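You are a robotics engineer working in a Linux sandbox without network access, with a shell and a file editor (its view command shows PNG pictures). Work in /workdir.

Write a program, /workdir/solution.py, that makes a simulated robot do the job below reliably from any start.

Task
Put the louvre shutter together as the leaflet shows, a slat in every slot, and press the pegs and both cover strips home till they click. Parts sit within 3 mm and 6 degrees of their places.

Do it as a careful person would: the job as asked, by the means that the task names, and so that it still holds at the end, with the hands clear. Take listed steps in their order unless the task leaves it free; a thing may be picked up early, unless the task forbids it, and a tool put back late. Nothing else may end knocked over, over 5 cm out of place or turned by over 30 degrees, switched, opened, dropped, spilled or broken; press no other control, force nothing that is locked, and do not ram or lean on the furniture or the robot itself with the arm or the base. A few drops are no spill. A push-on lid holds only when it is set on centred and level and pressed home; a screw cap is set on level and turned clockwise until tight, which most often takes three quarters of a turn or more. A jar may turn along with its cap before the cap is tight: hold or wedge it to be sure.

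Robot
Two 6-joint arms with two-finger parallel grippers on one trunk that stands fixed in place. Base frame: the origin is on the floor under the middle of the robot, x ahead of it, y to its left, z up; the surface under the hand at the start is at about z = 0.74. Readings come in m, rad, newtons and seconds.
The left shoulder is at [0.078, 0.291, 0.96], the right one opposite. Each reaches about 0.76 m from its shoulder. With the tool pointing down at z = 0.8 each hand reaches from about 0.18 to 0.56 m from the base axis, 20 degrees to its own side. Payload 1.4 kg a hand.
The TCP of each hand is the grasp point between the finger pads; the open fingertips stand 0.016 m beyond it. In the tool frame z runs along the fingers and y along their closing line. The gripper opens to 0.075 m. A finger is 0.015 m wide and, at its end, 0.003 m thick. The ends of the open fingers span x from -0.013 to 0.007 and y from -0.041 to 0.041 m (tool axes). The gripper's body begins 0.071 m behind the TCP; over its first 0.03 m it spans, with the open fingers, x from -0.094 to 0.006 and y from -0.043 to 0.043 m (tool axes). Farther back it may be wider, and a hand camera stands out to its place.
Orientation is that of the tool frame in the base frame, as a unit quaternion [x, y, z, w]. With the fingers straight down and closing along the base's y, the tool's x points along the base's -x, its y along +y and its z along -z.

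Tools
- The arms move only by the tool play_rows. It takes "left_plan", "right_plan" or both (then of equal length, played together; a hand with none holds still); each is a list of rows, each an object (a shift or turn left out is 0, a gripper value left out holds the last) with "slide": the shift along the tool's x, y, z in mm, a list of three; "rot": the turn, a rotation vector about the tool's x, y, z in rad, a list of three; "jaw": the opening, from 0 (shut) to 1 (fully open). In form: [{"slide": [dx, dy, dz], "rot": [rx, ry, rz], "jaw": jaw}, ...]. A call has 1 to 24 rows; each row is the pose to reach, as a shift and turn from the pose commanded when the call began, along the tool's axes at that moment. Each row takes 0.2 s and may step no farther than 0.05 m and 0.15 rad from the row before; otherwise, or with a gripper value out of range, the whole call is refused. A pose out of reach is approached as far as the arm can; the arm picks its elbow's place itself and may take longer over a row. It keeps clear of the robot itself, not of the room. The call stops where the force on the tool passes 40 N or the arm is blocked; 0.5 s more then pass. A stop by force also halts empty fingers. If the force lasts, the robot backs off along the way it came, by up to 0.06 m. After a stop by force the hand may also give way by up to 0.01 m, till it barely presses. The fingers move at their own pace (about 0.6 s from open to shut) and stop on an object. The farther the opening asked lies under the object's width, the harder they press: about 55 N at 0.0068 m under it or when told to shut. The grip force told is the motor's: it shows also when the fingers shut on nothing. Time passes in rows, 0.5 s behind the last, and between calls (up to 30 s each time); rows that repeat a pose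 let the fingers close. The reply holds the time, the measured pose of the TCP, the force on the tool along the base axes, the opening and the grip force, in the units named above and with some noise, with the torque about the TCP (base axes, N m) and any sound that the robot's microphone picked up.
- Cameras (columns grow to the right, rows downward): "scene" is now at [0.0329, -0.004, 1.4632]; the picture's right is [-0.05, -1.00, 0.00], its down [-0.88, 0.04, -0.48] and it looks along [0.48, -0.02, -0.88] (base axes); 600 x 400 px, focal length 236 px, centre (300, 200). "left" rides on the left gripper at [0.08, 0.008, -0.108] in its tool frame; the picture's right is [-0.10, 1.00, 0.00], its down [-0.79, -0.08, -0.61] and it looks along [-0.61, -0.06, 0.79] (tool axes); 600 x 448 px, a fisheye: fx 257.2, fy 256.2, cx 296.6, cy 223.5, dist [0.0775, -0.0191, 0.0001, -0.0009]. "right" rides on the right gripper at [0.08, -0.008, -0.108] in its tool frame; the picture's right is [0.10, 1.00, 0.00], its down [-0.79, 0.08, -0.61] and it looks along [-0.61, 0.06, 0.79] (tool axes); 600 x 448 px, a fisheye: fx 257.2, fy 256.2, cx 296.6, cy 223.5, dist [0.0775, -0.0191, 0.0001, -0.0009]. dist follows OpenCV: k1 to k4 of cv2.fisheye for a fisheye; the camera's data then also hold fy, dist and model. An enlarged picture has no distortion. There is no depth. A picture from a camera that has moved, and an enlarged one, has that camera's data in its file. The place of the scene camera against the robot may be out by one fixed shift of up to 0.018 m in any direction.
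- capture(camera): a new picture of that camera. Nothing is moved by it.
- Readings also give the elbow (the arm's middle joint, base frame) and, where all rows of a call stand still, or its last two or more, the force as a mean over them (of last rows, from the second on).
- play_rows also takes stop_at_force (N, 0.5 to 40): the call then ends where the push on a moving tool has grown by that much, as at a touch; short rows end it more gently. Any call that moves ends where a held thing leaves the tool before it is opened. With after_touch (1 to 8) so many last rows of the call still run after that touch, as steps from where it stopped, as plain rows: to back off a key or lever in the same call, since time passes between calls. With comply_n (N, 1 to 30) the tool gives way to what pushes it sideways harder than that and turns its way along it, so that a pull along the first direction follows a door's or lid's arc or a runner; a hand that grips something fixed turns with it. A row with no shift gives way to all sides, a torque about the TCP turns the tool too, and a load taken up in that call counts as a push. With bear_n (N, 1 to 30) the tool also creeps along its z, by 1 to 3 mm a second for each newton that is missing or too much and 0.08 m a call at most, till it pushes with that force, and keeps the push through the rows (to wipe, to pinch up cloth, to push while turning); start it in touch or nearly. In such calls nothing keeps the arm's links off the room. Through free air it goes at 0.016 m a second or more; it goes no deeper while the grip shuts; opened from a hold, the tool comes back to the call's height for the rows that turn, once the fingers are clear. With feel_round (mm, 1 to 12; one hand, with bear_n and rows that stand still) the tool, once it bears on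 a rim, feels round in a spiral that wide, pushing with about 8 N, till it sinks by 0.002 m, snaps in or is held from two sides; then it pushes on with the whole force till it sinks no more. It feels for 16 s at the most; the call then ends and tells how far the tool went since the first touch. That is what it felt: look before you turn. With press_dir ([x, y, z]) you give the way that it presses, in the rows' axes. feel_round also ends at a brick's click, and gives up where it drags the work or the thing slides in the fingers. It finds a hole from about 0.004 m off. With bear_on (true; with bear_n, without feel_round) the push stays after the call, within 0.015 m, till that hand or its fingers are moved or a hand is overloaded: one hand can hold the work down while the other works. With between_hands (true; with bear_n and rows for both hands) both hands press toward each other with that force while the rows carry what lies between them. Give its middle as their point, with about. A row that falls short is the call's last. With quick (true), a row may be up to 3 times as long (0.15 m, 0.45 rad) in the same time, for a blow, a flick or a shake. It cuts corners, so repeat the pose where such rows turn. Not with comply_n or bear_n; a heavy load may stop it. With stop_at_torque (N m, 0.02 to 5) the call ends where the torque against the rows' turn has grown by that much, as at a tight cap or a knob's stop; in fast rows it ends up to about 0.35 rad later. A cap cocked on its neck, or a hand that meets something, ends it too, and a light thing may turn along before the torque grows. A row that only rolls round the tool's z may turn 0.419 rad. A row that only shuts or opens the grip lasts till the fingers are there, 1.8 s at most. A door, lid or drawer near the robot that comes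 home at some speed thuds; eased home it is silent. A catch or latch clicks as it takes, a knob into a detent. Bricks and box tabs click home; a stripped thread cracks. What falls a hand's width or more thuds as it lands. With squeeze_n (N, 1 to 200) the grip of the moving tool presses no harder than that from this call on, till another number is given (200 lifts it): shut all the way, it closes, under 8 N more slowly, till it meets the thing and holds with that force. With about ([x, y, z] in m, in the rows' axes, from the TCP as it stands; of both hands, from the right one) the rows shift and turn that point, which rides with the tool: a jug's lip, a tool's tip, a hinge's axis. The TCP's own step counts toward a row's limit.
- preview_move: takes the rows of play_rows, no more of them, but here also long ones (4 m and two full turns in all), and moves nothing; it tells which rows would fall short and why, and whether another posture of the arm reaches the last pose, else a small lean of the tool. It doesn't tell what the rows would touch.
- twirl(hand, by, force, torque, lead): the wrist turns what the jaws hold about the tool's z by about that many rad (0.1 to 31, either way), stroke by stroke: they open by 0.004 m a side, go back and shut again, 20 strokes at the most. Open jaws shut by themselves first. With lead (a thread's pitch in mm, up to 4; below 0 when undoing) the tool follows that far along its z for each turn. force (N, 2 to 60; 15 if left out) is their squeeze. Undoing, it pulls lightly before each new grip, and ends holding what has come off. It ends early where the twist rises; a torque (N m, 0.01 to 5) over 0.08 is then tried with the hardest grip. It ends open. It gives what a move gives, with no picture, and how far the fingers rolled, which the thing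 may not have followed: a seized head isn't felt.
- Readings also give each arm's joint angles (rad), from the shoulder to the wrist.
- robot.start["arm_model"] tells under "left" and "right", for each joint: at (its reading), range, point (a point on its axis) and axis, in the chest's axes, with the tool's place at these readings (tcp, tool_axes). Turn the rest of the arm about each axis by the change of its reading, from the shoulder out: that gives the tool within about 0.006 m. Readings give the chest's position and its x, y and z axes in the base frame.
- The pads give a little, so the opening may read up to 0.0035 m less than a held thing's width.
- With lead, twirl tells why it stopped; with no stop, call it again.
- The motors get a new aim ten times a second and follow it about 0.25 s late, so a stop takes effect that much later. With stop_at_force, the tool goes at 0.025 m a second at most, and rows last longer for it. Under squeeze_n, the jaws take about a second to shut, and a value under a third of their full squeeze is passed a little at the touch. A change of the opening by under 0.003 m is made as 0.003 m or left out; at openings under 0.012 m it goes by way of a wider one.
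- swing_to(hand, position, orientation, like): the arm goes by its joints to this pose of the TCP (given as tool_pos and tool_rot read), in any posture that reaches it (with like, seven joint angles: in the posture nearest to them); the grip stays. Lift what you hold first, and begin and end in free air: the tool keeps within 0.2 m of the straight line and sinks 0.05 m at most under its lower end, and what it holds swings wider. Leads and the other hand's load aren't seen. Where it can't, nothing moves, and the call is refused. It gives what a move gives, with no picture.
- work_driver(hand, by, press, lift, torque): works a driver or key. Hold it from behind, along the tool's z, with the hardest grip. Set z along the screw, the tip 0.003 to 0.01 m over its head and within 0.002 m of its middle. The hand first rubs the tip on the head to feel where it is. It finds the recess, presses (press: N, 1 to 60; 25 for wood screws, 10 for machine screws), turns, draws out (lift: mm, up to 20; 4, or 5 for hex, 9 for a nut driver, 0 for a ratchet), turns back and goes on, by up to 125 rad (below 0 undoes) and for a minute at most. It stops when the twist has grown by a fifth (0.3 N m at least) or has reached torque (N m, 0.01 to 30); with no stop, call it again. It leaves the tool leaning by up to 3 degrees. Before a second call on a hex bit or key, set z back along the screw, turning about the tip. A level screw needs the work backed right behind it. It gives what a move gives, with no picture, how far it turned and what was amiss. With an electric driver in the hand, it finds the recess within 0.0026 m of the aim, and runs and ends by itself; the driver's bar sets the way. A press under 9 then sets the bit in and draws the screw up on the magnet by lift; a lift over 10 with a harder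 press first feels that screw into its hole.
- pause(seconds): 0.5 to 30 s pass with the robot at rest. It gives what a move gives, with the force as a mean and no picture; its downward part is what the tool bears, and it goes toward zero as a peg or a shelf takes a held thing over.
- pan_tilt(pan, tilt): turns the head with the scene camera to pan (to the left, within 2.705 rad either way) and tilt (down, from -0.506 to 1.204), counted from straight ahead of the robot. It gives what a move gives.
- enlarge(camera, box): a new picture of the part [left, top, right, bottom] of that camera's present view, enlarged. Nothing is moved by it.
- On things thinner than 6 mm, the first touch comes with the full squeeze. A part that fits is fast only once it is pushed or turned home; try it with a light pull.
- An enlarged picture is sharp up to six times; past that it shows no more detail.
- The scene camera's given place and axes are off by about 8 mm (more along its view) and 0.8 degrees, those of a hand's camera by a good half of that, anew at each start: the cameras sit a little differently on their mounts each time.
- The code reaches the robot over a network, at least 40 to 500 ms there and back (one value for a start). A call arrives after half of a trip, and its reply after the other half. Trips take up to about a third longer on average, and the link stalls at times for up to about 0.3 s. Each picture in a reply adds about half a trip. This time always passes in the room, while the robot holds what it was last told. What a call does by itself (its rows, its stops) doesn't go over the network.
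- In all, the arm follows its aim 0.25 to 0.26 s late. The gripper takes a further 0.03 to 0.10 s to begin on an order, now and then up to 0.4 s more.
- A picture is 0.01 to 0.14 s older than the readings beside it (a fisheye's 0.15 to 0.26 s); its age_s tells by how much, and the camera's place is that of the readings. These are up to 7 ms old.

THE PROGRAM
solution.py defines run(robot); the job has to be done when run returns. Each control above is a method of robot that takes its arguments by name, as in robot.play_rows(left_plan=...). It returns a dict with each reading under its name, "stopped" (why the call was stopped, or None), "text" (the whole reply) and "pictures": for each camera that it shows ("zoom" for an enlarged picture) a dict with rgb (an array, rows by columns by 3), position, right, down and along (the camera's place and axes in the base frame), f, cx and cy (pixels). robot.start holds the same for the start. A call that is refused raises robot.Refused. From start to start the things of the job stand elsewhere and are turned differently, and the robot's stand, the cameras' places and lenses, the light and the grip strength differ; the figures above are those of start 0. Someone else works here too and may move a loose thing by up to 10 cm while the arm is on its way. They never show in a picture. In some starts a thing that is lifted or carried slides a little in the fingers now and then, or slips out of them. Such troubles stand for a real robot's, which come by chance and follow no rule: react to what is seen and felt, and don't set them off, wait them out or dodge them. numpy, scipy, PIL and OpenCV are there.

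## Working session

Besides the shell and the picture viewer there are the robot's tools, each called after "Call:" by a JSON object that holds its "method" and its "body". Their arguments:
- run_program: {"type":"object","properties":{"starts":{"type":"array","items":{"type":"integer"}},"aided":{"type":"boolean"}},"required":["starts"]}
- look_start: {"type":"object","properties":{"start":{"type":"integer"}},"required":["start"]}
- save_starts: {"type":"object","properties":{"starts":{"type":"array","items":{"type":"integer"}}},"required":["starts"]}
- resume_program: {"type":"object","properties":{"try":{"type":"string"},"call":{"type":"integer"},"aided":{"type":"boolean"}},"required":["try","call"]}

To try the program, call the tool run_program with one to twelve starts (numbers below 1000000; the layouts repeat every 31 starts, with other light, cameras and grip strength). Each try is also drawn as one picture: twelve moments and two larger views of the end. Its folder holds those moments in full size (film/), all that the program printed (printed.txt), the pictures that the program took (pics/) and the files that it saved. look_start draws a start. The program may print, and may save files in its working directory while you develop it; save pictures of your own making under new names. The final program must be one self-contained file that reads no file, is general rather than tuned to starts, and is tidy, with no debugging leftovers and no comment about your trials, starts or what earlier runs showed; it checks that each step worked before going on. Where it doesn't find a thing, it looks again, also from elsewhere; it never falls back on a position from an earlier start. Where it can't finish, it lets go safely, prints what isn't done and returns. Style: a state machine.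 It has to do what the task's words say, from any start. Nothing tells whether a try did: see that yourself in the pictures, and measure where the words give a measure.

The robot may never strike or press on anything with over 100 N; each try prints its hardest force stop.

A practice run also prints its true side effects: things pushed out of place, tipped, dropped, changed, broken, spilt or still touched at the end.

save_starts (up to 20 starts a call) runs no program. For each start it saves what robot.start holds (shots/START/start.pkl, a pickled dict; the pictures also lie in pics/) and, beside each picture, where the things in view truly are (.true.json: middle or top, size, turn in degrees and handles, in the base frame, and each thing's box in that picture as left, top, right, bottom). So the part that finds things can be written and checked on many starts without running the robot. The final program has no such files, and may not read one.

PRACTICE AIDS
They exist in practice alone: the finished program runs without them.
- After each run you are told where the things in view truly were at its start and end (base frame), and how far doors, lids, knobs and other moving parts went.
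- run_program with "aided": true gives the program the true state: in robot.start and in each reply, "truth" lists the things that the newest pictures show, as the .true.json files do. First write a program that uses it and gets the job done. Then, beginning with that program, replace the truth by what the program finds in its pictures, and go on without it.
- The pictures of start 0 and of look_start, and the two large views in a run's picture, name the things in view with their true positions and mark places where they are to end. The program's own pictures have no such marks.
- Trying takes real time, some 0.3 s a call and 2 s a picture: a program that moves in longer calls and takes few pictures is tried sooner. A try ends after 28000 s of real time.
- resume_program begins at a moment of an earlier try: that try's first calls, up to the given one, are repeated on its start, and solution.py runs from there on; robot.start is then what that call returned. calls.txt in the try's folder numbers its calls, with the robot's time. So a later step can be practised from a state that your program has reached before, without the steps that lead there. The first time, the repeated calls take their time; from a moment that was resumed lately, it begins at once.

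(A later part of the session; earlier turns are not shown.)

```bash
cd /workdir; cat src/c_vision.py; cat dev/replay.py; cat dev/ov.py; cat mk.sh
```

```text
# ---------------------------------------------------------------- the belief

class Belief:
    """A joint Gaussian over the errors of all its members (arms, cameras, parts)."""

    def __init__(self):
        self.cov, self.members = np.zeros((0, 0)), []

    def enrol(self, member, sigma):
        member.at = slice(len(self.cov), len(self.cov) + len(sigma))
        self.cov = np.pad(self.cov, (0, len(sigma)))
        self.members.append(member)
        self.widen(member.at, sigma)

    def widen(self, at, sigma, keep=1.0):
        """Keeps a share of what is known of some errors and adds new doubt to them."""
        keep = np.broadcast_to(keep, len(sigma))
        self.cov[at] *= keep[:, None]
        self.cov[:, at] *= keep
        self.cov[at, at] += np.diag(np.square(sigma))

    def loosen(self, moves):
        """Allows for bodies having moved together, each by a shift and turn in its parent's axes."""
        mode = np.zeros(len(self.cov))
        for body, move in moves.items():
            mode[body.at] = (np.reshape(move, (2, 3)) @ body.T[:3, :3]).ravel()
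        self.cov += np.outer(mode, mode)

    def update(self, H, residual):
        """A Kalman update with measurements of unit variance."""
        gain = np.linalg.solve(H @ self.cov @ H.T + np.eye(len(H)), H @ self.cov).T
        error = gain @ residual
        self.cov = self.cov - gain @ H @ self.cov
        self.cov = (self.cov + self.cov.T) / 2
        for member in self.members:
            member.correct(error[member.at])


class Body:
    """Something rigid, with an uncertain pose on its parent (None: the room)."""

    def __init__(self, belief, T, sigma, parent=None, shape=None, name=''):
        self.belief, self.T, self.parent, self.shape, self.name = belief, T.copy(), parent, shape, name
        belief.enrol(self, sigma)

    def world(self):
        return self.T if self.parent is None else self.parent.world() @ self.T

    def jacobian(self):
        J = np.zeros((6, len(self.belief.cov))) if self.parent is None else self.parent.jacobian()
        J[:, self.at] += adjoint(self.world())
        return J

    def correct(self, error):
        self.T = self.T @ from_twist(error)

    def put(self, parent, T, sigma):
        self.parent, self.T = parent, T.copy()
        self.belief.widen(self.at, sigma, 0.0)

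    def doubt(self, sigma, pivot=np.eye(4)):
        """Allows for its having moved along and about the axes of a pose on it."""
        self.belief.cov[self.at, self.at] += adjoint(pivot) * np.square(sigma) @ adjoint(pivot).T


def on_plane(distance, angle):
    """The doubt about something that lies flat."""
    return np.array([distance, distance, 0.1 * MM, 0.001, 0.001, angle])


SHOVED = on_plane(3 * MM, 0.02)


class ArmModel:
    """Where a tool truly is, given the joint readings.

    The errors are the arm's seat, joint offsets, sag under gravity and slack that changes as it moves.
    """
    SEAT, OFFSET, SAG, SLACK = (slice(6 * i, 6 * i + 6) for i in range(4))
    SLACK_SIGMA = np.array([1.3, 1.0, 1.0, 2.5, 2.2, 2.5]) * MM

    def __init__(self, belief, side, q):
        self.belief, self.side, self.q = belief, side, q
        belief.enrol(self, np.zeros(24))
        self.forget()

    def forget(self):
        """Goes back to what is known of any arm of its kind."""
        self.error = np.zeros(24)
        self.error[self.SAG] = np.array([0, 0.7, 1.5, 3.5, 0.5, 0]) * MM
        sigma = np.r_[15, 15, 10, 12, 12, 15, 15, 15, 20, 35, 25, 25, 0, 0.6, 1, 3, 3, 0] * MM
        self.belief.widen(self.at, np.r_[sigma, self.SLACK_SIGMA], 0.0)
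        self.read(self.q)

    def read(self, q):
        keep = np.exp(-np.abs(q - self.q) / np.array([0.04, 0.2, 0.2, 0.15, 0.1, 0.1]))
        self.error[self.SLACK] *= keep
        self.belief.widen(slice(self.at.stop - 6, self.at.stop), self.SLACK_SIGMA * np.sqrt(1 - keep ** 2), keep)
        self.q, self.load = q, gravity_torques(self.side, chain(self.side, q))
        self.correct(0.0)

    def seat(self):
        return shift(*arm_base(self.side)) @ from_twist(self.error[self.SEAT]) @ shift(*-arm_base(self.side))

    def bias(self, load):
        return self.error[self.OFFSET] + self.error[self.SAG] * load + self.error[self.SLACK]

    def correct(self, error):
        self.error += error
        self.links = self.seat() @ np.array(chain(self.side, self.q + self.bias(self.load)))

    def world(self):
        return self.links[-1]

    def jacobian(self):
        J, joints = np.zeros((6, len(self.belief.cov))), joint_twists(self.side, self.links)
        J[:, self.at] = np.c_[adjoint(shift(*arm_base(self.side))), joints, joints * self.load, joints]
        return J

    def pose_at(self, q):
        return self.seat() @ forward(self.side, q + self.bias(self.load))

    def rough_joints(self, T):
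        """The readings that go with true tool poses (..., 4, 4), with the sag as it is now."""
        return inverse(self.side, inv(self.seat()) @ T) - self.bias(self.load)

    def joints_for(self, T):
        q = inverse(self.side, inv(self.seat()) @ T)
        if np.isnan(q).any():
            raise Setback('a pose is out of reach')
        return q - self.bias(gravity_torques(self.side, chain(self.side, q - self.bias(self.load))))


# ---------------------------------------------------------------- pictures

def camera_pose(picture):
    U, _, V = np.linalg.svd(np.c_[picture['right'], picture['down'], picture['along']])
    return pose(U @ V, picture['position'])


def sample(image, pixels):
    pixels = np.asarray(pixels, np.float32)
    return cv2.remap(image, pixels[..., 0], pixels[..., 1], cv2.INTER_LINEAR, borderMode=cv2.BORDER_REPLICATE)


class View:
    """A picture and the camera that took it. Once it is `past`, the hands are no longer where it shows them.

    A search notes the edges of the `known` parts in it.
    """

    def __init__(self, picture, camera):
        self.camera, self.rgb, self.known, self.past = camera, np.float32(picture['rgb']), None, False
        self.size = np.array(self.rgb.shape[1::-1])
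        self.focal = np.array([picture['f'], picture.get('fy', picture['f'])])
        self.centre = np.array([picture['cx'], picture['cy']]) - 0.5
        self.dist = picture['dist'] if picture.get('model') == 'fisheye' else None
        self.level = max(np.percentile(self.rgb[::4, ::4, 1], 70), 40) / 120

    def lens(self, points):
        """Pixels of points given in the camera's axes."""
        if self.dist is None:
            return self.centre + self.focal * points[..., :2] / np.maximum(points[..., 2:], MM)
        radius = norm(points[..., :2])
        angle = np.arctan2(radius, points[..., 2])
        bent = angle * np.polyval(np.r_[self.dist[::-1], 1], angle ** 2)
        return self.centre + self.focal * points[..., :2] * (bent / np.maximum(radius, 1e-9))[..., None]

    def project(self, points):
        return self.lens(apply(inv(self.camera.world()), points))

    def shows(self, pixels, margin=4):
        inside = ((pixels > margin) & (pixels < self.size - 1 - margin)).all(-1)
        return inside if self.dist is None else inside & (norm(pixels - self.centre) < 1.08 * self.focal[0])

    def channel(self, colour, blur):
        return cv2.GaussianBlur(self.rgb @ colour / np.float32(self.level), (0, 0), blur)


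def first_hit(eye, rays, shape, T, grow=0.0):
    """How far rays go till they enter a shape; infinite where they miss it."""
    eye, rays = apply(inv(T), eye), rays @ T[:3, :3]
    nearest = np.full(len(rays), np.inf)
    for planes in shape.pieces:
        slope = rays @ planes[:, :3].T
        reach = (grow - planes[:, 3] - planes[:, :3] @ eye) / np.where(np.abs(slope) < 1e-9, 1e-9, slope)
        enter = np.where(slope <= -1e-9, reach, -np.inf).max(1)
        leave = np.where(slope > -1e-9, reach, np.inf).min(1)
        nearest = np.where((enter < leave) & (enter > 0), np.minimum(nearest, enter), nearest)
    return nearest


class Fit:
    """The pose of a body that lays its edges on those of a picture."""
    FLOOR = np.array([0.15, 0.15, 0.15, 1.5, 1.5, 1.5]) * MM
    CONTRAST = 6.0

    def __init__(self, view, body, others):
        self.view, self.body = view, body
        self.start = inv(view.camera.world()) @ body.world()
        self.H = adjoint(inv(body.world())) @ (body.jacobian() - view.camera.jacobian())
        self.cov = self.H @ body.belief.cov @ self.H.T + np.diag(self.FLOOR ** 2) / 100
        self.others = [(shape, inv(body.world()) @ T, grow, alike) for shape, T, grow, alike in others]
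        self.image = view.channel(body.shape.colour, 0.6)
        self.offset, self.info, self.score, self.count = np.zeros(6), np.zeros((6, 6)), 0.0, 0
        self.edges = self.visible_edges(self.offset)

    def visible_edges(self, offset):
        shape, T = self.body.shape, self.start @ from_twist(offset)
        eye, up = inv(T)[:3, 3], self.body.world()[2, :3]
        place, _, _, face, beyond = shape.edges.transpose(1, 0, 2)
        rays = unit(place - eye)
        outline = (rays * beyond).sum(1) > -0.02
        lit = ((face - beyond) @ up > 0.6) & (self.body.name not in ('peg', 'strip'))
        seen = apply(T, place)
        edges = shape.edges[((rays * face).sum(1) < -0.02) & (outline | lit) & (seen[:, 2] > 0)
                            & self.view.shows(self.view.lens(seen))]
        place, tangent, inward = edges[:, :3].transpose(1, 0, 2)
        rays, distance = unit(place - eye), norm(place - eye)
        outward = unit(np.cross(rays, tangent))
        outward *= -np.sign((outward * inward).sum(1))[:, None]
        past = unit(rays + outward * 2 / self.view.focal[0])
        keep = first_hit(eye, rays, shape, np.eye(4)) > distance - 2 * MM
        own = first_hit(eye, past, shape, np.eye(4)) + 8 * MM
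        for other, U, grow, alike in self.others:
            keep &= first_hit(eye, rays, other, U, grow) > distance + grow
            if alike:
                keep &= first_hit(eye, past, other, U) >= own
        return edges[keep]

    def project(self, offset):
        """Pixels of the edge points, their normals toward the face, and their change with the offset."""
        T = self.start @ from_twist(offset)
        place, tangent, inward = self.edges[:, :3].transpose(1, 0, 2)
        pixels = self.view.lens(apply(T, place))
        G = np.stack([self.view.lens(apply(T, place + 1e-5 * e)) - pixels for e in np.eye(3)], -1) / 1e-5
        normals = unit(np.einsum('nij,nj->ni', G, tangent)) @ [[0, 1], [-1, 0]]
        normals *= np.sign(np.einsum('ni,nij,nj->n', normals, G, inward))[:, None]
        return pixels, normals, np.concatenate([G, np.cross(place[:, None], G)], -1)

    def guesses(self, count=3):
        """Likely offsets, from scoring many draws on ever sharper pictures."""
        pixels, normals, J = (a[::len(self.edges) // 150 + 1] for a in self.project(np.zeros(6)))
        values, vectors = np.linalg.eigh(self.cov)
        root = vectors * np.sqrt(np.maximum(values, 0))
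        moves = (J @ root).reshape(-1, 6)
        values, vectors = np.linalg.eigh(moves.T @ moves / len(pixels))
        root, moves, spread = root @ vectors, moves @ vectors, np.sqrt(np.maximum(values, 1e-9))
        if spread.max() < 1.2:
            return [np.zeros(6)]
        random = np.random.default_rng(0)
        best, jitter = np.zeros((1, 6)), np.full(6, 1.4)
        for blur in np.geomspace(max(spread.max() / 5, 1.5), 1.2, 4):
            image = self.view.channel(self.body.shape.colour, blur)
            slopes = np.dstack(np.gradient(image)[::-1]) * np.float32(blur * 2.5 / 25)
            draws = np.vstack([best, best[np.arange(2500) % len(best)] + random.normal(size=(2500, 6)) * jitter])
            seen = sample(slopes, pixels + (draws @ moves.T).reshape(len(draws), -1, 2))
            merit = np.tanh((seen * normals).sum(-1)).mean(1) - 0.004 * (draws ** 2).sum(1)
            draws, best = draws[np.argsort(-merit)[:600]], []
            while len(draws) and len(best) < 12:
                best.append(draws[0])
                draws = draws[norm((draws - draws[0]) * spread) > 1.5 * blur]
            best, jitter = np.array(best), np.minimum(0.8 * blur / spread, 0.8)
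        return list(best[:count] @ root.T)

    def measure(self, pixels, normals, reach):
        """How far along the normals the picture's edges lie, and how strong they are."""
        steps = np.arange(-reach - 1.5, reach + 1.51, 0.5)
        line = pixels[:, None] + steps[:, None] * normals[:, None]
        along = normals[:, None] @ [[0, 1], [-1, 0]]
        profile = sum(sample(self.image, line + k * along) for k in (-1, 0, 1)) / 3
        slope, steps, rows = profile[:, 4:] - profile[:, :-4], steps[2:-2], np.arange(len(pixels))
        peak = (slope[:, 1:-1] >= slope[:, :-2]) & (slope[:, 1:-1] > slope[:, 2:])
        j = 1 + np.argmax(peak * slope[:, 1:-1] * np.exp(-0.5 * (steps[1:-1] / reach) ** 2), 1)
        a, b, c = slope[rows, j - 1], slope[rows, j], slope[rows, j + 1]
        where = steps[j] + 0.25 * np.clip((a - c) / np.minimum(a - 2 * b + c, -1e-6), -2, 2)
        return where, np.where(peak[rows, j - 1] & (b > self.CONTRAST), b, 0.0)

    def refine(self, offset):
        """Fits the offset, along with how much too fat the picture shows the body."""
        prior, fat = np.linalg.inv(self.cov), 0.0
        self.edges = self.visible_edges(offset)
        if len(self.edges) < 8:
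            return 0.0, offset, np.zeros((6, 6)), np.zeros(6), self.edges
        coarse = max(1.0, 0.3 * MM * self.view.focal[0] / norm(self.start[:3, 3]))
        for reach in np.array([4, 3, 2, 2]) * coarse:
            pixels, normals, J = self.project(offset)
            J = np.einsum('ni,nij->nj', normals, J)
            where, strength = self.measure(pixels, normals, reach)
            target = where + J @ offset
            for _ in range(3):
                miss = target - J @ offset - fat
                weight = np.minimum(strength / 20, 1) / (1 + (2.5 * miss / reach) ** 2) ** 2 * (3 / reach) ** 2
                share = weight / (weight.sum() + 4 / coarse ** 2)
                spare = (J - share @ J).T * weight
                info, pull = spare @ J, spare @ target
                offset = np.linalg.solve(info + prior, pull)
                fat = np.clip(share @ (target - J @ offset), -coarse, coarse)
        agree = (strength > 0) * np.exp(-0.5 * ((target - J @ offset - fat / 2) / (0.8 * coarse)) ** 2)
        return agree.mean() - 0.002 * offset @ prior @ offset, offset, info, pull, self.edges

    def solve(self):
        if len(self.edges) >= 8:
            enough, results = len(self.edges) / 2, [self.refine(guess) for guess in self.guesses()]
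            best = max(results, key=lambda result: result[0] * min(len(result[-1]), enough))
            self.score, self.offset, self.info, self.pull, self.edges = best
            self.count = len(self.edges)
        return self

    def accept(self, looseness=1.0):
        """Tells the belief what was seen, allowing for errors that all edge points share.

        From afar, a body's size, and so its distance, and its tilt are seen poorly.
        """
        eye = inv(self.start)[:3, 3]
        far, shared = max(norm(eye) - 0.3, 0), np.diag((looseness * self.FLOOR) ** 2)
        shared[:3, :3] += np.outer(eye, eye) * (0.003 * far / np.ptp(self.edges[:, 0], axis=0).max()) ** 2
        shared[3:, 3:] += (np.eye(3) - np.outer(unit(eye), unit(eye))) * (0.025 * far) ** 2
        soften = np.linalg.inv(np.eye(6) + self.info @ shared)
        info, pull = soften @ self.info, soften @ self.pull
        values, vectors = np.linalg.eigh((info + info.T) / 2)
        root, vectors = np.sqrt(values[values > 1]), vectors[:, values > 1]
        self.body.belief.update((vectors * root).T @ self.H, vectors.T @ pull / root)
"""replay(run, state_n, until, hook): re-runs a try's own program on its recorded replies."""
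import pickle,sys,types,io,os,builtins
class Done(BaseException): pass
def replay(run,n0,until,patch=None,quiet=True):
    d=f'/workdir/runs/{run}'
    calls={c['n']:c for c in pickle.load(open(d+'/calls.pkl','rb'))}
    pics={}; f=open(d+'/logs.pkl','rb')
    while True:
        try: l=pickle.load(f); pics[l['n']]=l
        except EOFError: break
    os.makedirs('/tmp/rp',exist_ok=True); os.chdir('/tmp/rp')
    m=types.ModuleType('<run_path>'); sys.modules['<run_path>']=m; G=m.__dict__
    exec(compile(open(d+'/solution.py').read(),'sol','exec'),G)
    G['_alias']=lambda:None; G['save_state']=lambda j:None
    G['print']=(lambda *a,**k:None) if quiet else builtins.print
    class Robot:
        class Refused(Exception): pass
        def __getattr__(s,name):
            def f(**a):
                n=G['NCALL'][0]+1
                if n>until: raise Done
                if name in('capture','enlarge'):
                    l=pics[n]; assert l['cam']==a['camera'],(n,l['cam'],a)
                    return {'pictures':{a['camera'] if name=='capture' else 'zoom':l['pic']}}
                assert calls[n]['control']==name
                return calls[n]['r']
            return f
    j,G['NCALL'][0]=pickle.load(open(f'{d}/state_{n0}.pkl','rb')); j.cell.robot=Robot()
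    last=max(n for n,l in pics.items() if n<=n0 and l['cam']=='scene' and l['box'] is None)
    j.cell.overview=G['View'](pics[last]['pic'],j.cell.head)
    if patch: patch(G,j)
    try: j.run(j.choose)
    except Done: pass
    return G,j
"""ov.py run:n0:n[:name] ... -> crops round the fitted bodies, /tmp/a.png"""
import sys; sys.path.insert(0,'/workdir/dev')
from replay import *
import numpy as np,cv2
tiles=[]
for arg in sys.argv[1:]:
    run,n0,n1,*name=arg.split(':'); n0,n1=int(n0),int(n1); got=[]
    def patch(G,j):
        C=G['Cell']; old=C.see
        def see(self,view,body,least=None):
            if G['NCALL'][0]==n1:
                fit=self.fit(view,body)
                if len(fit.edges):
                    px,nn,J=fit.project(fit.offset); w,s=fit.measure(px,nn,3); got.append((view,body.name,px,(s>0)&(abs(w)<1),fit.score))
            return old(self,view,body,least)
        C.see=see
    replay(run,n0,n1,patch)
    sel=[g for g in got if not name or g[1]==name[0]][:1 if name else 99]; P=np.vstack([g[2] for g in sel]); c=(P.min(0)+P.max(0))/2; r=max(np.ptp(P,axis=0).max()/2+25,45); sc=300/r
    M=np.array([[sc,0,300-sc*c[0]],[0,sc,300-sc*c[1]]]); im=cv2.warpAffine(np.uint8(got[0][0].rgb),M,(600,600),flags=cv2.INTER_CUBIC)
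    for g in got:
        for u,ok in zip(g[2],g[3]): cv2.circle(im,tuple(np.round(M@np.r_[u,1]).astype(int).tolist()),1,(0,255,0) if ok else (255,0,0),-1)
    cv2.putText(im,arg+' '+' '.join(f'{g[4]:.2f}' for g in sel),(4,14),0,.5,(255,255,255)); tiles.append(im)
while len(tiles)%min(3,len(tiles)): tiles.append(tiles[0]*0)
k=min(3,len(tiles)); cv2.imwrite('/tmp/a.png',np.vstack([np.hstack(tiles[i:i+k]) for i in range(0,len(tiles),k)])[...,::-1])
#!/bin/bash
# ./mk.sh            -> final;  ./mk.sh 'CFG' [scripts] -> dev
cd /workdir
if [ -z "$1" ]; then cat src/*.py | grep -v '#dbg$' > solution.py
else echo "RESUME=None; UNTIL=99; SKIP=2; BUDGET=9999; DROPS=[]; $1" > /tmp/cfg.py; shift; cat src/*.py /tmp/cfg.py dev/hooks.py "$@" > solution.py; fi
python3 -m py_compile solution.py && python3 -m pyflakes solution.py 2>/dev/null | head
```

```bash
cd /workdir; cat runs/039_start55/out.txt | cut -c1-260 | tail -80; ls runs/039_start55 runs/039_start55/film
```

```text
204 r look wider0.20>0.22 stile:0.20/228/3.3
Setback: the stile is not where it was expected
205 SURVEY 43 s; missing ['stile'] wider0.87>0.87 stile:0.91/429/0.4 rail:0.72/182/0.1 rail:0.97/180/0.4 peg holder:0.90/188/0.4 row:0.86/176,0.84/176,0.84/176,0.82/173 slat:0.86/176/0.4 slat:0.81/176/0.3 slat:0.83/176/0.1 slat:0.84/176/0.2 slat:0.81/176/0.2 s
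210 SEARCH [ 448.  -263.6  766. ]
   missing ['stile'] astray []
212 SEARCH [ 398.  -263.6  766. ]
   missing ['stile'] astray []
214 SEARCH [ 508.  -263.6  766. ]
   missing ['stile'] astray []
217 SEARCH [400. -80. 806.]
   missing ['stile'] astray []
219 SEARCH [400. 200. 806.]
   missing ['stile'] astray []
223 SEARCH [ 400. -350.  806.]
   missing ['stile'] astray []
226 SEARCH [550. -80. 806.]
   missing ['stile'] astray []
228 SEARCH [550. 200. 806.]
   missing ['stile'] astray []
232 SEARCH [ 550. -350.  806.]
   missing ['stile'] astray []
Setback: not found: stile
236 SURVEY 39 s; missing ['stile'] wider0.87>0.88 stile:0.92/427/0.3 rail:0.73/182/0.1 rail:0.97/180/0.4 peg holder:0.90/188/0.7 row:0.86/176,0.85/176,0.83/176,0.80/173 slat:0.86/176/0.3 slat:0.82/176/0.2 slat:0.82/176/0.1 slat:0.85/176/0.1 slat:0.82/176/0.2 s
241 SEARCH [ 448.  -263.6  766. ]
   missing ['stile'] astray []
243 SEARCH [ 398.  -263.6  766. ]
   missing ['stile'] astray []
245 SEARCH [ 508.  -263.6  766. ]
   missing ['stile'] astray []
248 SEARCH [400. -80. 806.]
   missing ['stile'] astray []
250 SEARCH [400. 200. 806.]
   missing ['stile'] astray []
254 SEARCH [ 400. -350.  806.]
   missing ['stile'] astray []
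257 SEARCH [550. -80. 806.]
   missing ['stile'] astray []
259 SEARCH [550. 200. 806.]
   missing ['stile'] astray []
263 SEARCH [ 550. -350.  806.]
   missing ['stile'] astray []
Setback: not found: stile
267 SURVEY 47 s; missing ['stile'] wider0.87>0.88 stile:0.92/429/0.3 rail:0.72/182/0.1 rail:0.97/180/0.4 peg holder:0.89/188/0.5 row:0.87/176,0.84/176,0.85/176,0.81/173 slat:0.87/176/0.3 slat:0.86/176/0.2 slat:0.82/176/0.1 slat:0.85/176/0.1 slat:0.82/176/0.2 s
272 SEARCH [ 448.  -263.6  766. ]
   missing ['stile'] astray []
274 SEARCH [ 398.  -263.6  766. ]
   missing ['stile'] astray []
276 SEARCH [ 508.  -263.6  766. ]
   missing ['stile'] astray []
279 SEARCH [400. -80. 806.]
   missing ['stile'] astray []
281 SEARCH [400. 200. 806.]
   missing [] astray []
=== 285 t=1127.6 wall=2436 seat 3 right stile insert 3.5 roll 0.0 taken [-90.   0.   8.] lean [-0.25  0.  ]
288 r look wider0.29>0.20 stile:0.29/165/5.2
Setback: the stile is not where it was expected
289 SURVEY 40 s; missing ['stile'] wider0.88>0.88 stile:0.92/428/0.3 rail:0.73/182/0.1 rail:0.97/180/0.4 peg holder:0.90/188/0.7 row:0.87/176,0.86/176,0.84/176,0.82/173 slat:0.87/176/0.3 slat:0.85/176/0.2 slat:0.81/176/0.1 slat:0.86/176/0.1 slat:0.82/176/0.1 s
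296 calibrate together:0.90/554 stile:0.83/250/0.4 rail:0.91/185/1.2 rail:0.96/183/1.0
297 SEARCH [ 450.2 -264.6  766. ]
   missing ['stile'] astray []
299 SEARCH [ 400.2 -264.6  766. ]
   missing ['stile'] astray []
301 SEARCH [ 510.2 -264.6  766. ]
   missing ['stile'] astray []
304 SEARCH [400. -80. 806.]
   missing ['stile'] astray []
306 SEARCH [400. 200. 806.]
   missing ['stile'] astray []
310 SEARCH [ 400. -350.  806.]
   missing ['stile'] astray []
313 SEARCH [550. -80. 806.]
   missing ['stile'] astray []
315 SEARCH [550. 200. 806.]
   missing ['stile'] astray []
319 SEARCH [ 550. -350.  806.]
   missing ['stile'] astray []
Setback: not found: stile
Not done: 1 x stile, 4 x peg, 9 x slat, 2 x strip
END [1, 1, 1, 0, 0, 0, 0, 0, 0, 0, 0, 0, 0, 0, 0, 0, 0, 0, 0]
wall calls/pics [1421.  444.] cpu 760
runs/039_start55:
calls.pkl
calls.txt
film
film.png
logs.pkl
out.txt
pics
printed.txt
solution.py
state_111.pkl
state_18.pkl
state_201.pkl
state_24.pkl
state_285.pkl
state_40.pkl
state_76.pkl
survey_121.pkl
survey_152.pkl
survey_183.pkl
survey_205.pkl
survey_21.pkl
survey_236.pkl
survey_267.pkl
survey_289.pkl

runs/039_start55/film:
00_0s.png
01_44s.png
02_87s.png
03_157s.png
04_220s.png
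05_323s.png
06_428s.png
07_574s.png
08_793s.png
09_1046s.png
10_1150s.png
11_1317s.png
```

```bash
cd /workdir; grep -n "" runs/039_start44/out.txt | awk -F: '{print}' | cut -c1-240 | sed -n '/^[0-9]*:7[5-9][0-9] /,$p' | head -150
```

```text
556:751 r look stile:0.86/145/0.7 stile:0.65/39/0.8 rail:0.23/24/0.1 rail:0.00/0/0.0 wider0.22>0.55 slat:0.22/61/25.6
557:   seated slat 25.4 [ -0.5   0.8  24.8  -0.   -8.8 -10.5]
558:Setback: the slat is not seen in its seat
559:FALLEN slat False [(0.9, 'stile', [411.0, -75.0, 770.0], [0.0, 0.6, 0.8]), (0.86, 'stile', [415.0, -79.0, 764.0], [0.0, 0.6, 0.8]), (0.85, 'stile', [419.0, -82.0, 758.0], [0.0, 0.6, 0.8])]
560:752 SURVEY 21 s; missing [] wider0.89>0.91 stile:0.96/341/0.6 stile:0.95/320/0.8 rail:0.92/117/0.2 rail:0.99/79/0.1 peg holder:0.96/188/0.2 row: row:0.89/176,0.91/176 strip:0.89/176/0.3 strip:0.91/176/0.2 slat:0.99/79/4.3
561:   inspect slat 16.8 0.0 0 0 0
562:=== 759 t=1306.2 wall=3524 seat 16 left slat tamp 0.3 roll 0 taken [ 0.5  0.  32. ] lean [0. 0.]
563:761 l look stile:0.88/212/0.4 stile:0.94/206/0.6 rail:0.96/80/0.2 rail:0.98/80/0.1 slat:0.86/63/9.8
564:764 l tamped 1.5 0.4 [-0.1 -1.8 -0.4  5.1 -0.2  3. ] F [-2.8  2.2  1.3] w 0.0
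565:767 l look stile:0.91/199/0.2 stile:0.95/203/0.5 rail:0.96/104/0.1 rail:0.97/81/0.0 slat:0.66/79/0.1
566:   to go 0.9
567:769 REVIEW stile:0.96/333/0.3 rail:0.92/117/0.2 rail:0.99/79/0.2 stile:0.96/314/0.2 peg:0.97/48/0.7 peg:0.99/48/0.3 peg:0.99/46/0.4 peg:0.99/46/0.0 wider0.59>0.59 slat:0.59/75/0.0 slat:0.70/113/1.7 slat:0.71/114/0.0 slat:0.73/113/0.1 sl
568:   inspect slat 2.7 0.2 0 1 0
569:=== 769 t=1330.6 wall=3567 seat 8 right slat tamp 0.5 roll 0 taken [ 0.5  0.  32. ] lean [0. 0.]
570:772 r look stile:0.89/114/0.2 stile:0.72/108/0.6 rail:0.00/0/0.0 rail:0.65/109/0.2 slat:0.65/101/3.0
571:775 r tamped 2 -0.6 [-0.8 -1.2  0.6  5.4  5.2 -6. ] F [-1.5  2.7  3.2] w 0.0
572:778 r look stile:0.90/112/0.6 stile:0.78/62/0.4 rail:0.00/0/0.0 rail:0.97/78/0.0 slat:0.65/43/0.6
573:   to go 0.7
574:781 REVIEW stile:0.96/335/0.5 rail:0.92/117/0.2 rail:0.99/79/0.4 stile:0.97/317/0.3 peg:0.97/48/0.5 peg:0.99/48/0.3 peg:0.99/46/0.2 peg:0.98/46/0.0 wider0.60>0.60 slat:0.60/75/0.1 slat:0.71/114/0.6 slat:0.71/114/0.0 slat:0.74/113/0.1 sl
575:=== 781 t=1353.6 wall=3612 seat 17 left strip insert 1.8 roll 0 taken [64.6 -0.  15.1] lean [-0.48  0.  ]
576:783 l look strip:0.96/176/1.8 strip:0.93/132/0.2
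577:785 l look strip:0.93/176/0.5
578:786 l at grasp [ 1.   0.2  1.1  0.7  1.8 -2.5] F [-2.3  0.5 -1.1] w 37.8
579:789 l look strip:0.94/163/0.5
580:792 l look held strip:0.79/164/7.9 stile:0.93/206/2.6 stile:0.85/230/0.2 rail:0.98/42/0.1 rail:0.94/80/0.2
581:794 l look strip:0.92/42/0.1 stile:0.91/136/0.9 stile:0.90/234/0.3 rail:0.84/75/0.3 rail:0.93/35/0.2
582:794 l ready [ 0.1  2.1 -0.1  0.2  0.2 -0.1] F [-1.1  0.5 -0.3] w 25.0
583:796 l look strip:0.92/45/0.0 stile:0.93/134/0.2 stile:0.90/234/0.1 rail:0.85/71/0.1 rail:0.93/36/0.2
584:796 l ready [ 0.2  0.7 -0.1  0.4  0.4 -0.2] F [-0.9  0.9  0.5] w 25.0
585:797 l slide 0.0 1 9.4 [-0.2  0.4  0.8 -1.2 -0.  -2.2] F [-0.2  1.1  3.3] w 25.0
586:798 l slide 0.8 1 9.6 [-0.2 -0.9  0.6  0.   0.   0. ] F [ 2.3 -1.8  4.5] w 25.0
587:799 l slide 2.0 5 9.2 [ 0.5 -1.3  0.6  5.1  0.   4.2] F [-1.1  1.6  2.3] w 25.0
588:800 l slide 3.2 5 9.2 [ 0.  -2.1  1.  10.   0.   3.7] F [-0.1  1.2  2.6] w 25.0
589:801 l slide 4.0 5 9.2 [-0.1 -1.7  0.7  6.7  0.  -1.6] F [0.1 1.4 4.6] w 25.0
590:802 l look strip:0.50/101/8.7 stile:0.88/138/2.4 stile:0.90/234/0.6 rail:0.84/68/0.2 rail:0.91/37/0.3
591:   miss [ 1.7 -0.8 -0. ] 9.5
592:805 l look held strip:0.77/165/0.6 stile:0.91/217/3.2 stile:0.88/226/0.1 rail:0.95/52/0.1 rail:0.94/81/0.1
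593:807 l look strip:0.89/46/1.0 stile:0.90/131/0.2 stile:0.91/232/0.1 rail:0.85/71/0.2 rail:0.92/36/0.1
594:807 l ready [-0.6  1.1  0.3 -0.3  0.8  0.1] F [-0.4  1.  -0.6] w 25.0
595:808 l slide 0.0 1 9.4 [-0.4  1.1  0.5 -0.9 -0.  -1.6] F [-0.6  0.8  2.8] w 25.0
596:809 l slide 1.2 5 9.3 [-0.4  1.   0.4 -1.8 -0.  -3.3] F [ 0.7 -0.9  3.1] w 25.0
597:810 l slide 2.4 5 8.8 [ 0.   0.6  0.1  2.3  0.  -4.6] F [-0.3  2.2  2.6] w 25.0
598:811 l slide 3.6 5 8.6 [-0.2  0.3  0.3  0.7  0.  -0.4] F [-0.8  2.1  3.2] w 25.0
599:812 l slide 4.0 5 8.7 [-0.3 -0.1  0.3  2.4  0.  -0.7] F [0.5 1.5 2.9] w 25.0
600:813 l look strip:0.85/35/0.7 stile:0.90/135/1.3 stile:0.90/234/0.6 rail:0.87/71/0.2 rail:0.90/35/0.2
601:   miss [ 0.9  0.4 -0. ] 8.3
602:816 l look held strip:0.83/165/0.3 stile:0.88/210/2.8 stile:0.86/230/0.1 rail:0.93/59/0.1 rail:0.94/80/0.3
603:817 l look SCENE wider0.00>0.00 strip:0.00/0/0.0 stile:0.00/0/0.0 stile:0.00/0/0.0 rail:0.00/0/0.0 rail:0.00/0/0.0
604:819 l look strip:0.54/79/0.4 stile:0.95/135/0.6 stile:0.90/234/0.4 rail:0.87/72/0.2 rail:0.94/39/0.2
605:819 l ready [-0.1  0.1  0.  -0.4  0.7  0.2] F [-0.1 -0.8 -0.2] w 25.0
606:820 l slide 0.0 1 8.6 [-0.6  0.4  1.   0.   0.   0. ] F [0.4 0.1 2.5] w 25.0
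607:821 l slide 0.7 1 8.5 [-0.9  0.   0.9 -0.6 -0.  -1.1] F [ 1.5 -0.2  4.4] w 25.0
608:822 l slide 1.9 5 8.3 [-0.6  0.2  0.5 -2.  -0.  -3.9] F [-0.1  1.6  2. ] w 25.0
609:823 l slide 3.1 5 8.3 [-0.5 -0.9  0.3  7.2  0.  -4. ] F [0.1 0.1 3.7] w 25.0
610:824 l slide 4.0 5 8.0 [-0.4 -0.1  0.2  3.2  0.  -1.8] F [-0.2  2.   4.2] w 25.0
611:825 l look strip:0.93/35/0.5 stile:0.90/132/1.1 stile:0.91/235/0.6 rail:0.88/71/0.2 rail:0.92/35/0.3
612:   miss [ 0.7 -0.1 -0. ] 9.6
613:828 l look held strip:0.81/164/0.7 stile:0.90/227/2.0 stile:0.86/231/0.3 rail:0.95/66/0.1 rail:0.91/80/0.3
614:829 l look SCENE wider0.00>0.00 strip:0.00/0/0.0 stile:0.00/0/0.0 stile:0.00/0/0.0 rail:0.00/0/0.0 rail:0.00/0/0.0
615:831 l look strip:0.88/44/0.4 stile:0.92/133/0.5 stile:0.91/233/0.2 rail:0.87/73/0.2 rail:0.92/36/0.2
616:831 l ready [-0.5  0.5  0.3 -0.7  0.8  0.4] F [-0.5  0.1 -0.8] w 25.0
617:832 l slide 0.0 1 9.0 [-1.2  0.5  0.9  0.9 -0.  -5.4] F [-0.6  1.7  1.3] w 25.0
618:833 l slide 0.7 1 9.2 [-1.2  0.4  0.9 -1.7 -0.  -4.8] F [-1.8  2.1  2.4] w 25.0
619:834 l slide 1.9 5 10.0 [-1.  -0.1  1.1  4.9  0.  -3.6] F [-1.2  1.2  1.8] w 25.0
620:835 l slide 3.1 5 9.9 [-0.7  0.2  1.1  2.1  0.  -5.3] F [-0.6  0.1  3.1] w 25.0
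621:836 l slide 4.0 5 10.4 [-0.5  0.   1.4  1.3 -0.8 -4.9] F [0.1 1.4 4.6] w 25.0
622:837 l look strip:0.89/41/0.7 stile:0.91/132/0.7 stile:0.90/234/0.7 rail:0.88/71/0.2 rail:0.94/36/0.2
623:   miss [ 0.6 -0.9 -0. ] 11.6
624:840 l look held wider0.73>0.73 strip:0.73/164/1.6 stile:0.93/210/1.9 stile:0.89/230/0.2 rail:0.95/64/0.2 rail:0.95/81/0.3
625:841 l look SCENE wider0.00>0.00 strip:0.00/0/0.0 stile:0.00/0/0.0 stile:0.00/0/0.0 rail:0.00/0/0.0 rail:0.00/0/0.0
626:843 l look strip:0.76/53/0.6 stile:0.90/131/0.5 stile:0.89/235/0.3 rail:0.90/68/0.2 rail:0.87/36/0.2
627:843 l ready [ 0.8  1.1 -0.5 -0.8  0.8  0.4] F [-0.2 -0.7 -0.1] w 25.0
628:845 l look strip:0.84/49/0.6 stile:0.90/134/0.4 stile:0.89/234/0.1 rail:0.91/57/0.2 rail:0.85/38/0.1
629:845 l ready [-0.1  0.8  0.  -0.7  0.9  0.4] F [ 1.  -0.6  0.1] w 25.0
630:846 l slide 0.0 1 10.3 [-0.1  1.   0.5 -3.  -0.  -5.2] F [-0.6  0.6  2.7] w 25.0
631:847 l slide 1.2 5 10.2 [-0.   0.1  0.3  0.   0.   0. ] F [-1.1  1.2  1.8] w 25.0
632:848 l slide 2.4 5 10.0 [ 0.2  0.6  0.2 -0.4 -0.  -0.7] F [-0.8  1.3  1.8] w 25.0
633:849 l slide 3.6 5 9.7 [-0.   0.1  0.1 -0.2 -0.  -0.4] F [ 1.1 -1.   4.5] w 25.0
634:850 l slide 4.0 5 9.2 [ 0.4 -0.4  0.1 -0.3 -0.  -0.5] F [-0.1  2.   4.1] w 25.0
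635:851 l look strip:0.90/37/0.2 stile:0.91/133/1.6 stile:0.89/234/0.9 rail:0.90/67/0.2 rail:0.94/36/0.2
636:   miss [ 0.5  0.4 -0. ] 9.5
637:854 l look held strip:0.82/163/0.4 stile:0.90/219/2.4 stile:0.88/228/0.3 rail:0.97/47/0.1 rail:0.95/81/0.2
638:855 l look SCENE wider0.00>0.00 strip:0.00/0/0.0 stile:0.00/0/0.0 stile:0.00/0/0.0 rail:0.00/0/0.0 rail:0.00/0/0.0
639:857 l look strip:0.85/38/0.4 stile:0.91/129/0.2 stile:0.91/235/0.2 rail:0.87/73/0.2 rail:0.96/35/0.1
640:857 l ready [ 0.3  0.8 -0.2 -0.4  1.3  0.2] F [-0.3 -1.4  0.6] w 25.0
641:858 l slide 0.0 1 9.2 [-0.3  2.4  0.8 -0.6  0.  -1.1] F [-0.9  0.9  2.5] w 25.0
642:859 l slide 1.2 5 9.3 [-0.7  0.7  0.9 -0.7  0.  -1.3] F [ 1.4 -1.   1.9] w 25.0
643:860 l slide 2.4 5 9.1 [-0.6  0.6  1.1 -0.4  0.  -0.8] F [0.3 1.4 2.7] w 25.0
644:861 l slide 3.6 5 8.9 [-0.5  0.5  0.8 -1.6  0.  -2.8] F [-0.7  1.6  3.5] w 25.0
645:862 l slide 4.0 5 8.8 [-0.3  0.3  0.8 -1.7  0.  -3. ] F [-0.9  0.6  4.7] w 25.0
646:863 l look strip:0.85/33/0.4 stile:0.93/128/1.2 stile:0.91/236/0.6 rail:0.90/72/0.2 rail:0.88/34/0.2
647:   miss [ 1.5 -0.6 -0. ] 8.7
648:866 l look held strip:0.80/164/1.6 stile:0.92/221/1.3 stile:0.87/234/0.5 rail:0.97/68/0.1 rail:0.96/80/0.2
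649:867 l look SCENE wider0.00>0.00 strip:0.00/0/0.0 stile:0.00/0/0.0 stile:0.00/0/0.0 rail:0.00/0/0.0 rail:0.00/0/0.0
650:869 l look strip:0.84/46/0.3 stile:0.94/131/0.4 stile:0.89/234/0.3 rail:0.92/56/0.1 rail:0.85/39/0.1
651:869 l ready [ 1.5 -0.7 -0.8 -0.3  1.1  0.2] F [-0.4 -0.6 -0.5] w 25.0
652:871 l look strip:0.62/103/2.3 stile:0.94/130/0.3 stile:0.90/235/0.2 rail:0.97/37/0.0 rail:0.89/42/0.1
653:871 l ready [-0.7 -1.3  0.4 -0.6  0.3  0.3] F [ 0.2 -0.4  0. ] w 25.0
654:873 l look strip:0.88/43/0.3 stile:0.91/128/0.6 stile:0.89/234/0.1 rail:0.91/49/0.1 rail:0.92/37/0.1
655:873 l ready [-0.3  1.   0.2 -0.5  0.6  0.3] F [ 0.6 -1.1  0.3] w 25.0
656:874 l slide 0.0 1 12.0 [-0.5  0.7  1.2 -2.   0.  -2.8] F [-1.1  1.5  2.6] w 25.0
657:875 l slide 1.2 5 12.5 [0.5 0.1 0.6 0.  0.  0. ] F [-0.3  0.4  1.3] w 25.0
658:876 l slide 2.4 5 12.8 [ 0.5 -0.2  0.7 -0.1  0.4 -0.2] F [ 1.  -1.2  0.8] w 25.0
659:877 l slide 3.6 5 12.2 [ 0.3 -0.7  0.8 -0.   1.9  0. ] F [ 0.3 -0.4  3.7] w 25.0
660:878 l slide 4.0 5 12.1 [ 0.8 -1.3  0.5  0.   0.   0. ] F [-1.   1.8  3.6] w 25.0
661:879 l look strip:0.44/108/7.5 stile:0.86/135/2.8 stile:0.89/235/0.7 rail:0.91/58/0.1 rail:0.90/36/0.2
662:   miss [ 0.6  0.9 -0. ] 12.3
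663:882 l look held wider0.72>0.73 strip:0.72/163/2.0 stile:0.86/217/3.9 stile:0.88/226/0.3 rail:0.99/40/0.0 rail:0.96/81/0.2
664:883 l look SCENE wider0.00>0.00 strip:0.00/0/0.0 stile:0.00/0/0.0 stile:0.00/0/0.0 rail:0.00/0/0.0 rail:0.00/0/0.0
665:Setback: the strip does not enter its seat
666:886 SURVEY 8 s; missing [] wider0.94>0.95 stile:0.95/334/0.3 stile:0.97/322/0.6 rail:0.94/117/0.2 rail:0.99/79/0.5 peg holder:0.96/188/0.1 row: row:0.93/160,0.93/160 strip:0.93/160/0.2
667:=== 890 t=1538.1 wall=4254 seat 17 left strip insert 0.6 held
668:893 l look held wider0.75>0.75 strip:0.75/163/0.6 stile:0.93/209/1.0 stile:0.88/230/0.2 rail:0.96/51/0.1 rail:0.93/80/0.0
669:895 l look strip:0.81/38/1.1 stile:0.90/130/0.4 stile:0.92/235/0.1 rail:0.88/67/0.2 rail:0.97/35/0.1
670:895 l ready [-0.3  1.3  0.2  0.3  0.4 -0.2] F [-3.   3.  -0.7] w 25.0
671:897 l look strip:0.83/46/0.2 stile:0.92/130/0.3 stile:0.89/235/0.1 rail:0.89/65/0.1 rail:0.88/38/0.0
672:897 l ready [-1.9  1.2  1.1 -0.4  0.8  0.2] F [ 0.6 -0.4 -0.1] w 25.0
673:899 l look strip:0.86/36/0.2 stile:0.91/128/0.2 stile:0.90/235/0.4 rail:0.92/70/0.1 rail:0.93/35/0.0
674:899 l ready [ 1.   1.4 -0.6  0.1  1.2 -0. ] F [-0.4  0.2  0. ] w 25.0
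675:901 l look strip:0.47/101/0.1 stile:0.94/134/0.4 stile:0.90/235/0.1 rail:0.90/54/0.1 rail:0.91/41/0.1
676:901 l ready [-1.4 -0.8  0.8 -0.3  0.6  0.2] F [-0.2  1.4 -0.6] w 25.0
677:902 l slide 0.0 1 9.4 [ 0.6 -0.2  0.2  0.   0.   0. ] F [-0.5  0.   3.9] w 25.0
678:903 l slide 0.7 1 9.0 [ 0.5 -0.2  0.4  0.   0.   0. ] F [-1.4  2.2  3.3] w 25.0
679:904 l slide 1.9 5 9.3 [-0.  -0.9  0.7  0.   0.   0. ] F [-0.7  1.7  2. ] w 25.0
680:905 l slide 3.1 5 8.9 [-0.3 -1.7  1.   0.5  0.   0.9] F [-2.4  3.2  3.4] w 25.0
681:906 l slide 4.0 5 9.0 [ 0.  -2.6  0.8  0.   0.   0. ] F [-0.3  0.9  3.8] w 25.0
682:907 l look strip:0.46/102/8.6 stile:0.86/137/3.0 stile:0.90/237/1.0 rail:0.90/65/0.2 rail:0.92/37/0.2
683:   miss [ 1.  -0.8 -0. ] 9.4
684:910 l look held wider0.73>0.73 strip:0.73/164/0.7 stile:0.88/213/3.8 stile:0.88/228/0.3 rail:0.98/54/0.1 rail:0.96/81/0.2
685:912 l look strip:0.87/49/0.0 stile:0.92/132/0.5 stile:0.90/235/0.2 rail:0.95/66/0.1 rail:0.81/41/0.2
686:912 l ready [-0.1 -0.3  0.1 -0.8  0.3  0.5] F [ 0.3 -1.1  0. ] w 25.0
687:913 l slide 0.0 1 9.4 [-0.2  0.2  0.1 -0.9 -0.  -1.5] F [ 0.2 -1.1  6. ] w 25.0
688:914 l slide 0.7 1 9.3 [ 0.  -0.1  0.3  0.5  0.  -0.3] F [-0.4  0.6  3.1] w 25.0
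689:915 l slide 1.9 5 9.5 [ 0.6 -0.8  0.3  5.1  0.  -3. ] F [-1.7  1.5  2.1] w 25.0
690:916 l slide 3.1 5 9.4 [ 0.2 -0.9  0.6  3.6  0.  -2.1] F [ 0.1 -0.4  4.2] w 25.0
691:917 l slide 4.0 5 9.1 [ 0.4 -0.8  0.7  4.5  0.  -2.9] F [-0.4  1.3  5.2] w 25.0
692:918 l look strip:0.90/31/0.3 stile:0.89/134/1.7 stile:0.90/236/0.9 rail:0.91/67/0.2 rail:0.92/36/0.2
693:   miss [ 0.3  0.5 -0. ] 9.3
694:921 l look held wider0.75>0.74 strip:0.75/164/0.5 stile:0.93/217/2.7 stile:0.88/228/0.2 rail:0.98/46/0.0 rail:0.95/81/0.3
695:922 l look SCENE wider0.00>0.00 strip:0.00/0/0.0 stile:0.00/0/0.0 stile:0.00/0/0.0 rail:0.00/0/0.0 rail:0.00/0/0.0
696:924 l look strip:0.91/43/0.6 stile:0.92/132/0.5 stile:0.89/235/0.1 rail:0.89/67/0.2 rail:0.89/38/0.1
697:924 l ready [-0.4  0.9  0.2 -0.7  0.9  0.4] F [-4.   4.1 -0.3] w 25.0
698:925 l slide 0.0 1 9.5 [-0.5  1.3  0.5 -1.1 -0.  -1.9] F [-1.5  3.2  3.7] w 25.0
699:926 l slide 1.2 5 9.6 [-0.3  0.9  0.8 -1.6 -0.  -2.8] F [0.2 1.7 1.4] w 25.0
700:927 l slide 2.4 5 9.5 [-0.5  0.3  0.8  4.9  0.  -3.8] F [0.7 0.7 2.5] w 25.0
701:928 l slide 3.6 5 9.0 [-0.3  0.3  0.8  2.9 -0.  -6.5] F [-0.8  1.4  3.1] w 25.0
702:929 l slide 4.0 5 9.0 [-0.3  0.3  0.8  2.6  0.  -1.5] F [-1.1  1.   3.3] w 25.0
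703:930 l look strip:0.89/37/0.5 stile:0.90/131/1.4 stile:0.91/236/0.5 rail:0.90/67/0.2 rail:0.92/36/0.2
704:   miss [ 1.4  0.3 -0. ] 8.9
705:933 l look held strip:0.79/164/1.0 stile:0.87/213/2.0 stile:0.88/229/0.3 rail:0.96/60/0.2 rail:0.95/81/0.2
```

```bash
cd /workdir; sed -i 's/def see(self,view,body,least=None):/def see(self,view,body,least=None,widely=True):/; s/return old(self,view,body,least)/return old(self,view,body,least,widely)/' dev/ov.py; cat dev/pic.py; sed -n 1,400p src/b_parts.py | grep -n "strip" ; python3 dev/pic.py 039_start44:789 039_start44:792 039_start44:794 039_start44:802
```

```text
exec(open('/workdir/dev/lib.py').read())
ims=[]
for a in sys.argv[1:]:
    run,n=a.split(':'); L=log_at(run); n=min(k for k in L if k>=int(n)); im=np.array(L[n]['pic']['rgb']).copy(); cv2.putText(im,f'{run}:{n}',(4,14),0,.5,(255,255,255)); ims.append(im)
save(ims,min(3,len(ims)))
126:def strip_shape():
257:def strip_grasps(shape, astray=False):
258:    """A strip is best held where one of its ends lies just below the camera; a fallen one leaves less room."""
```

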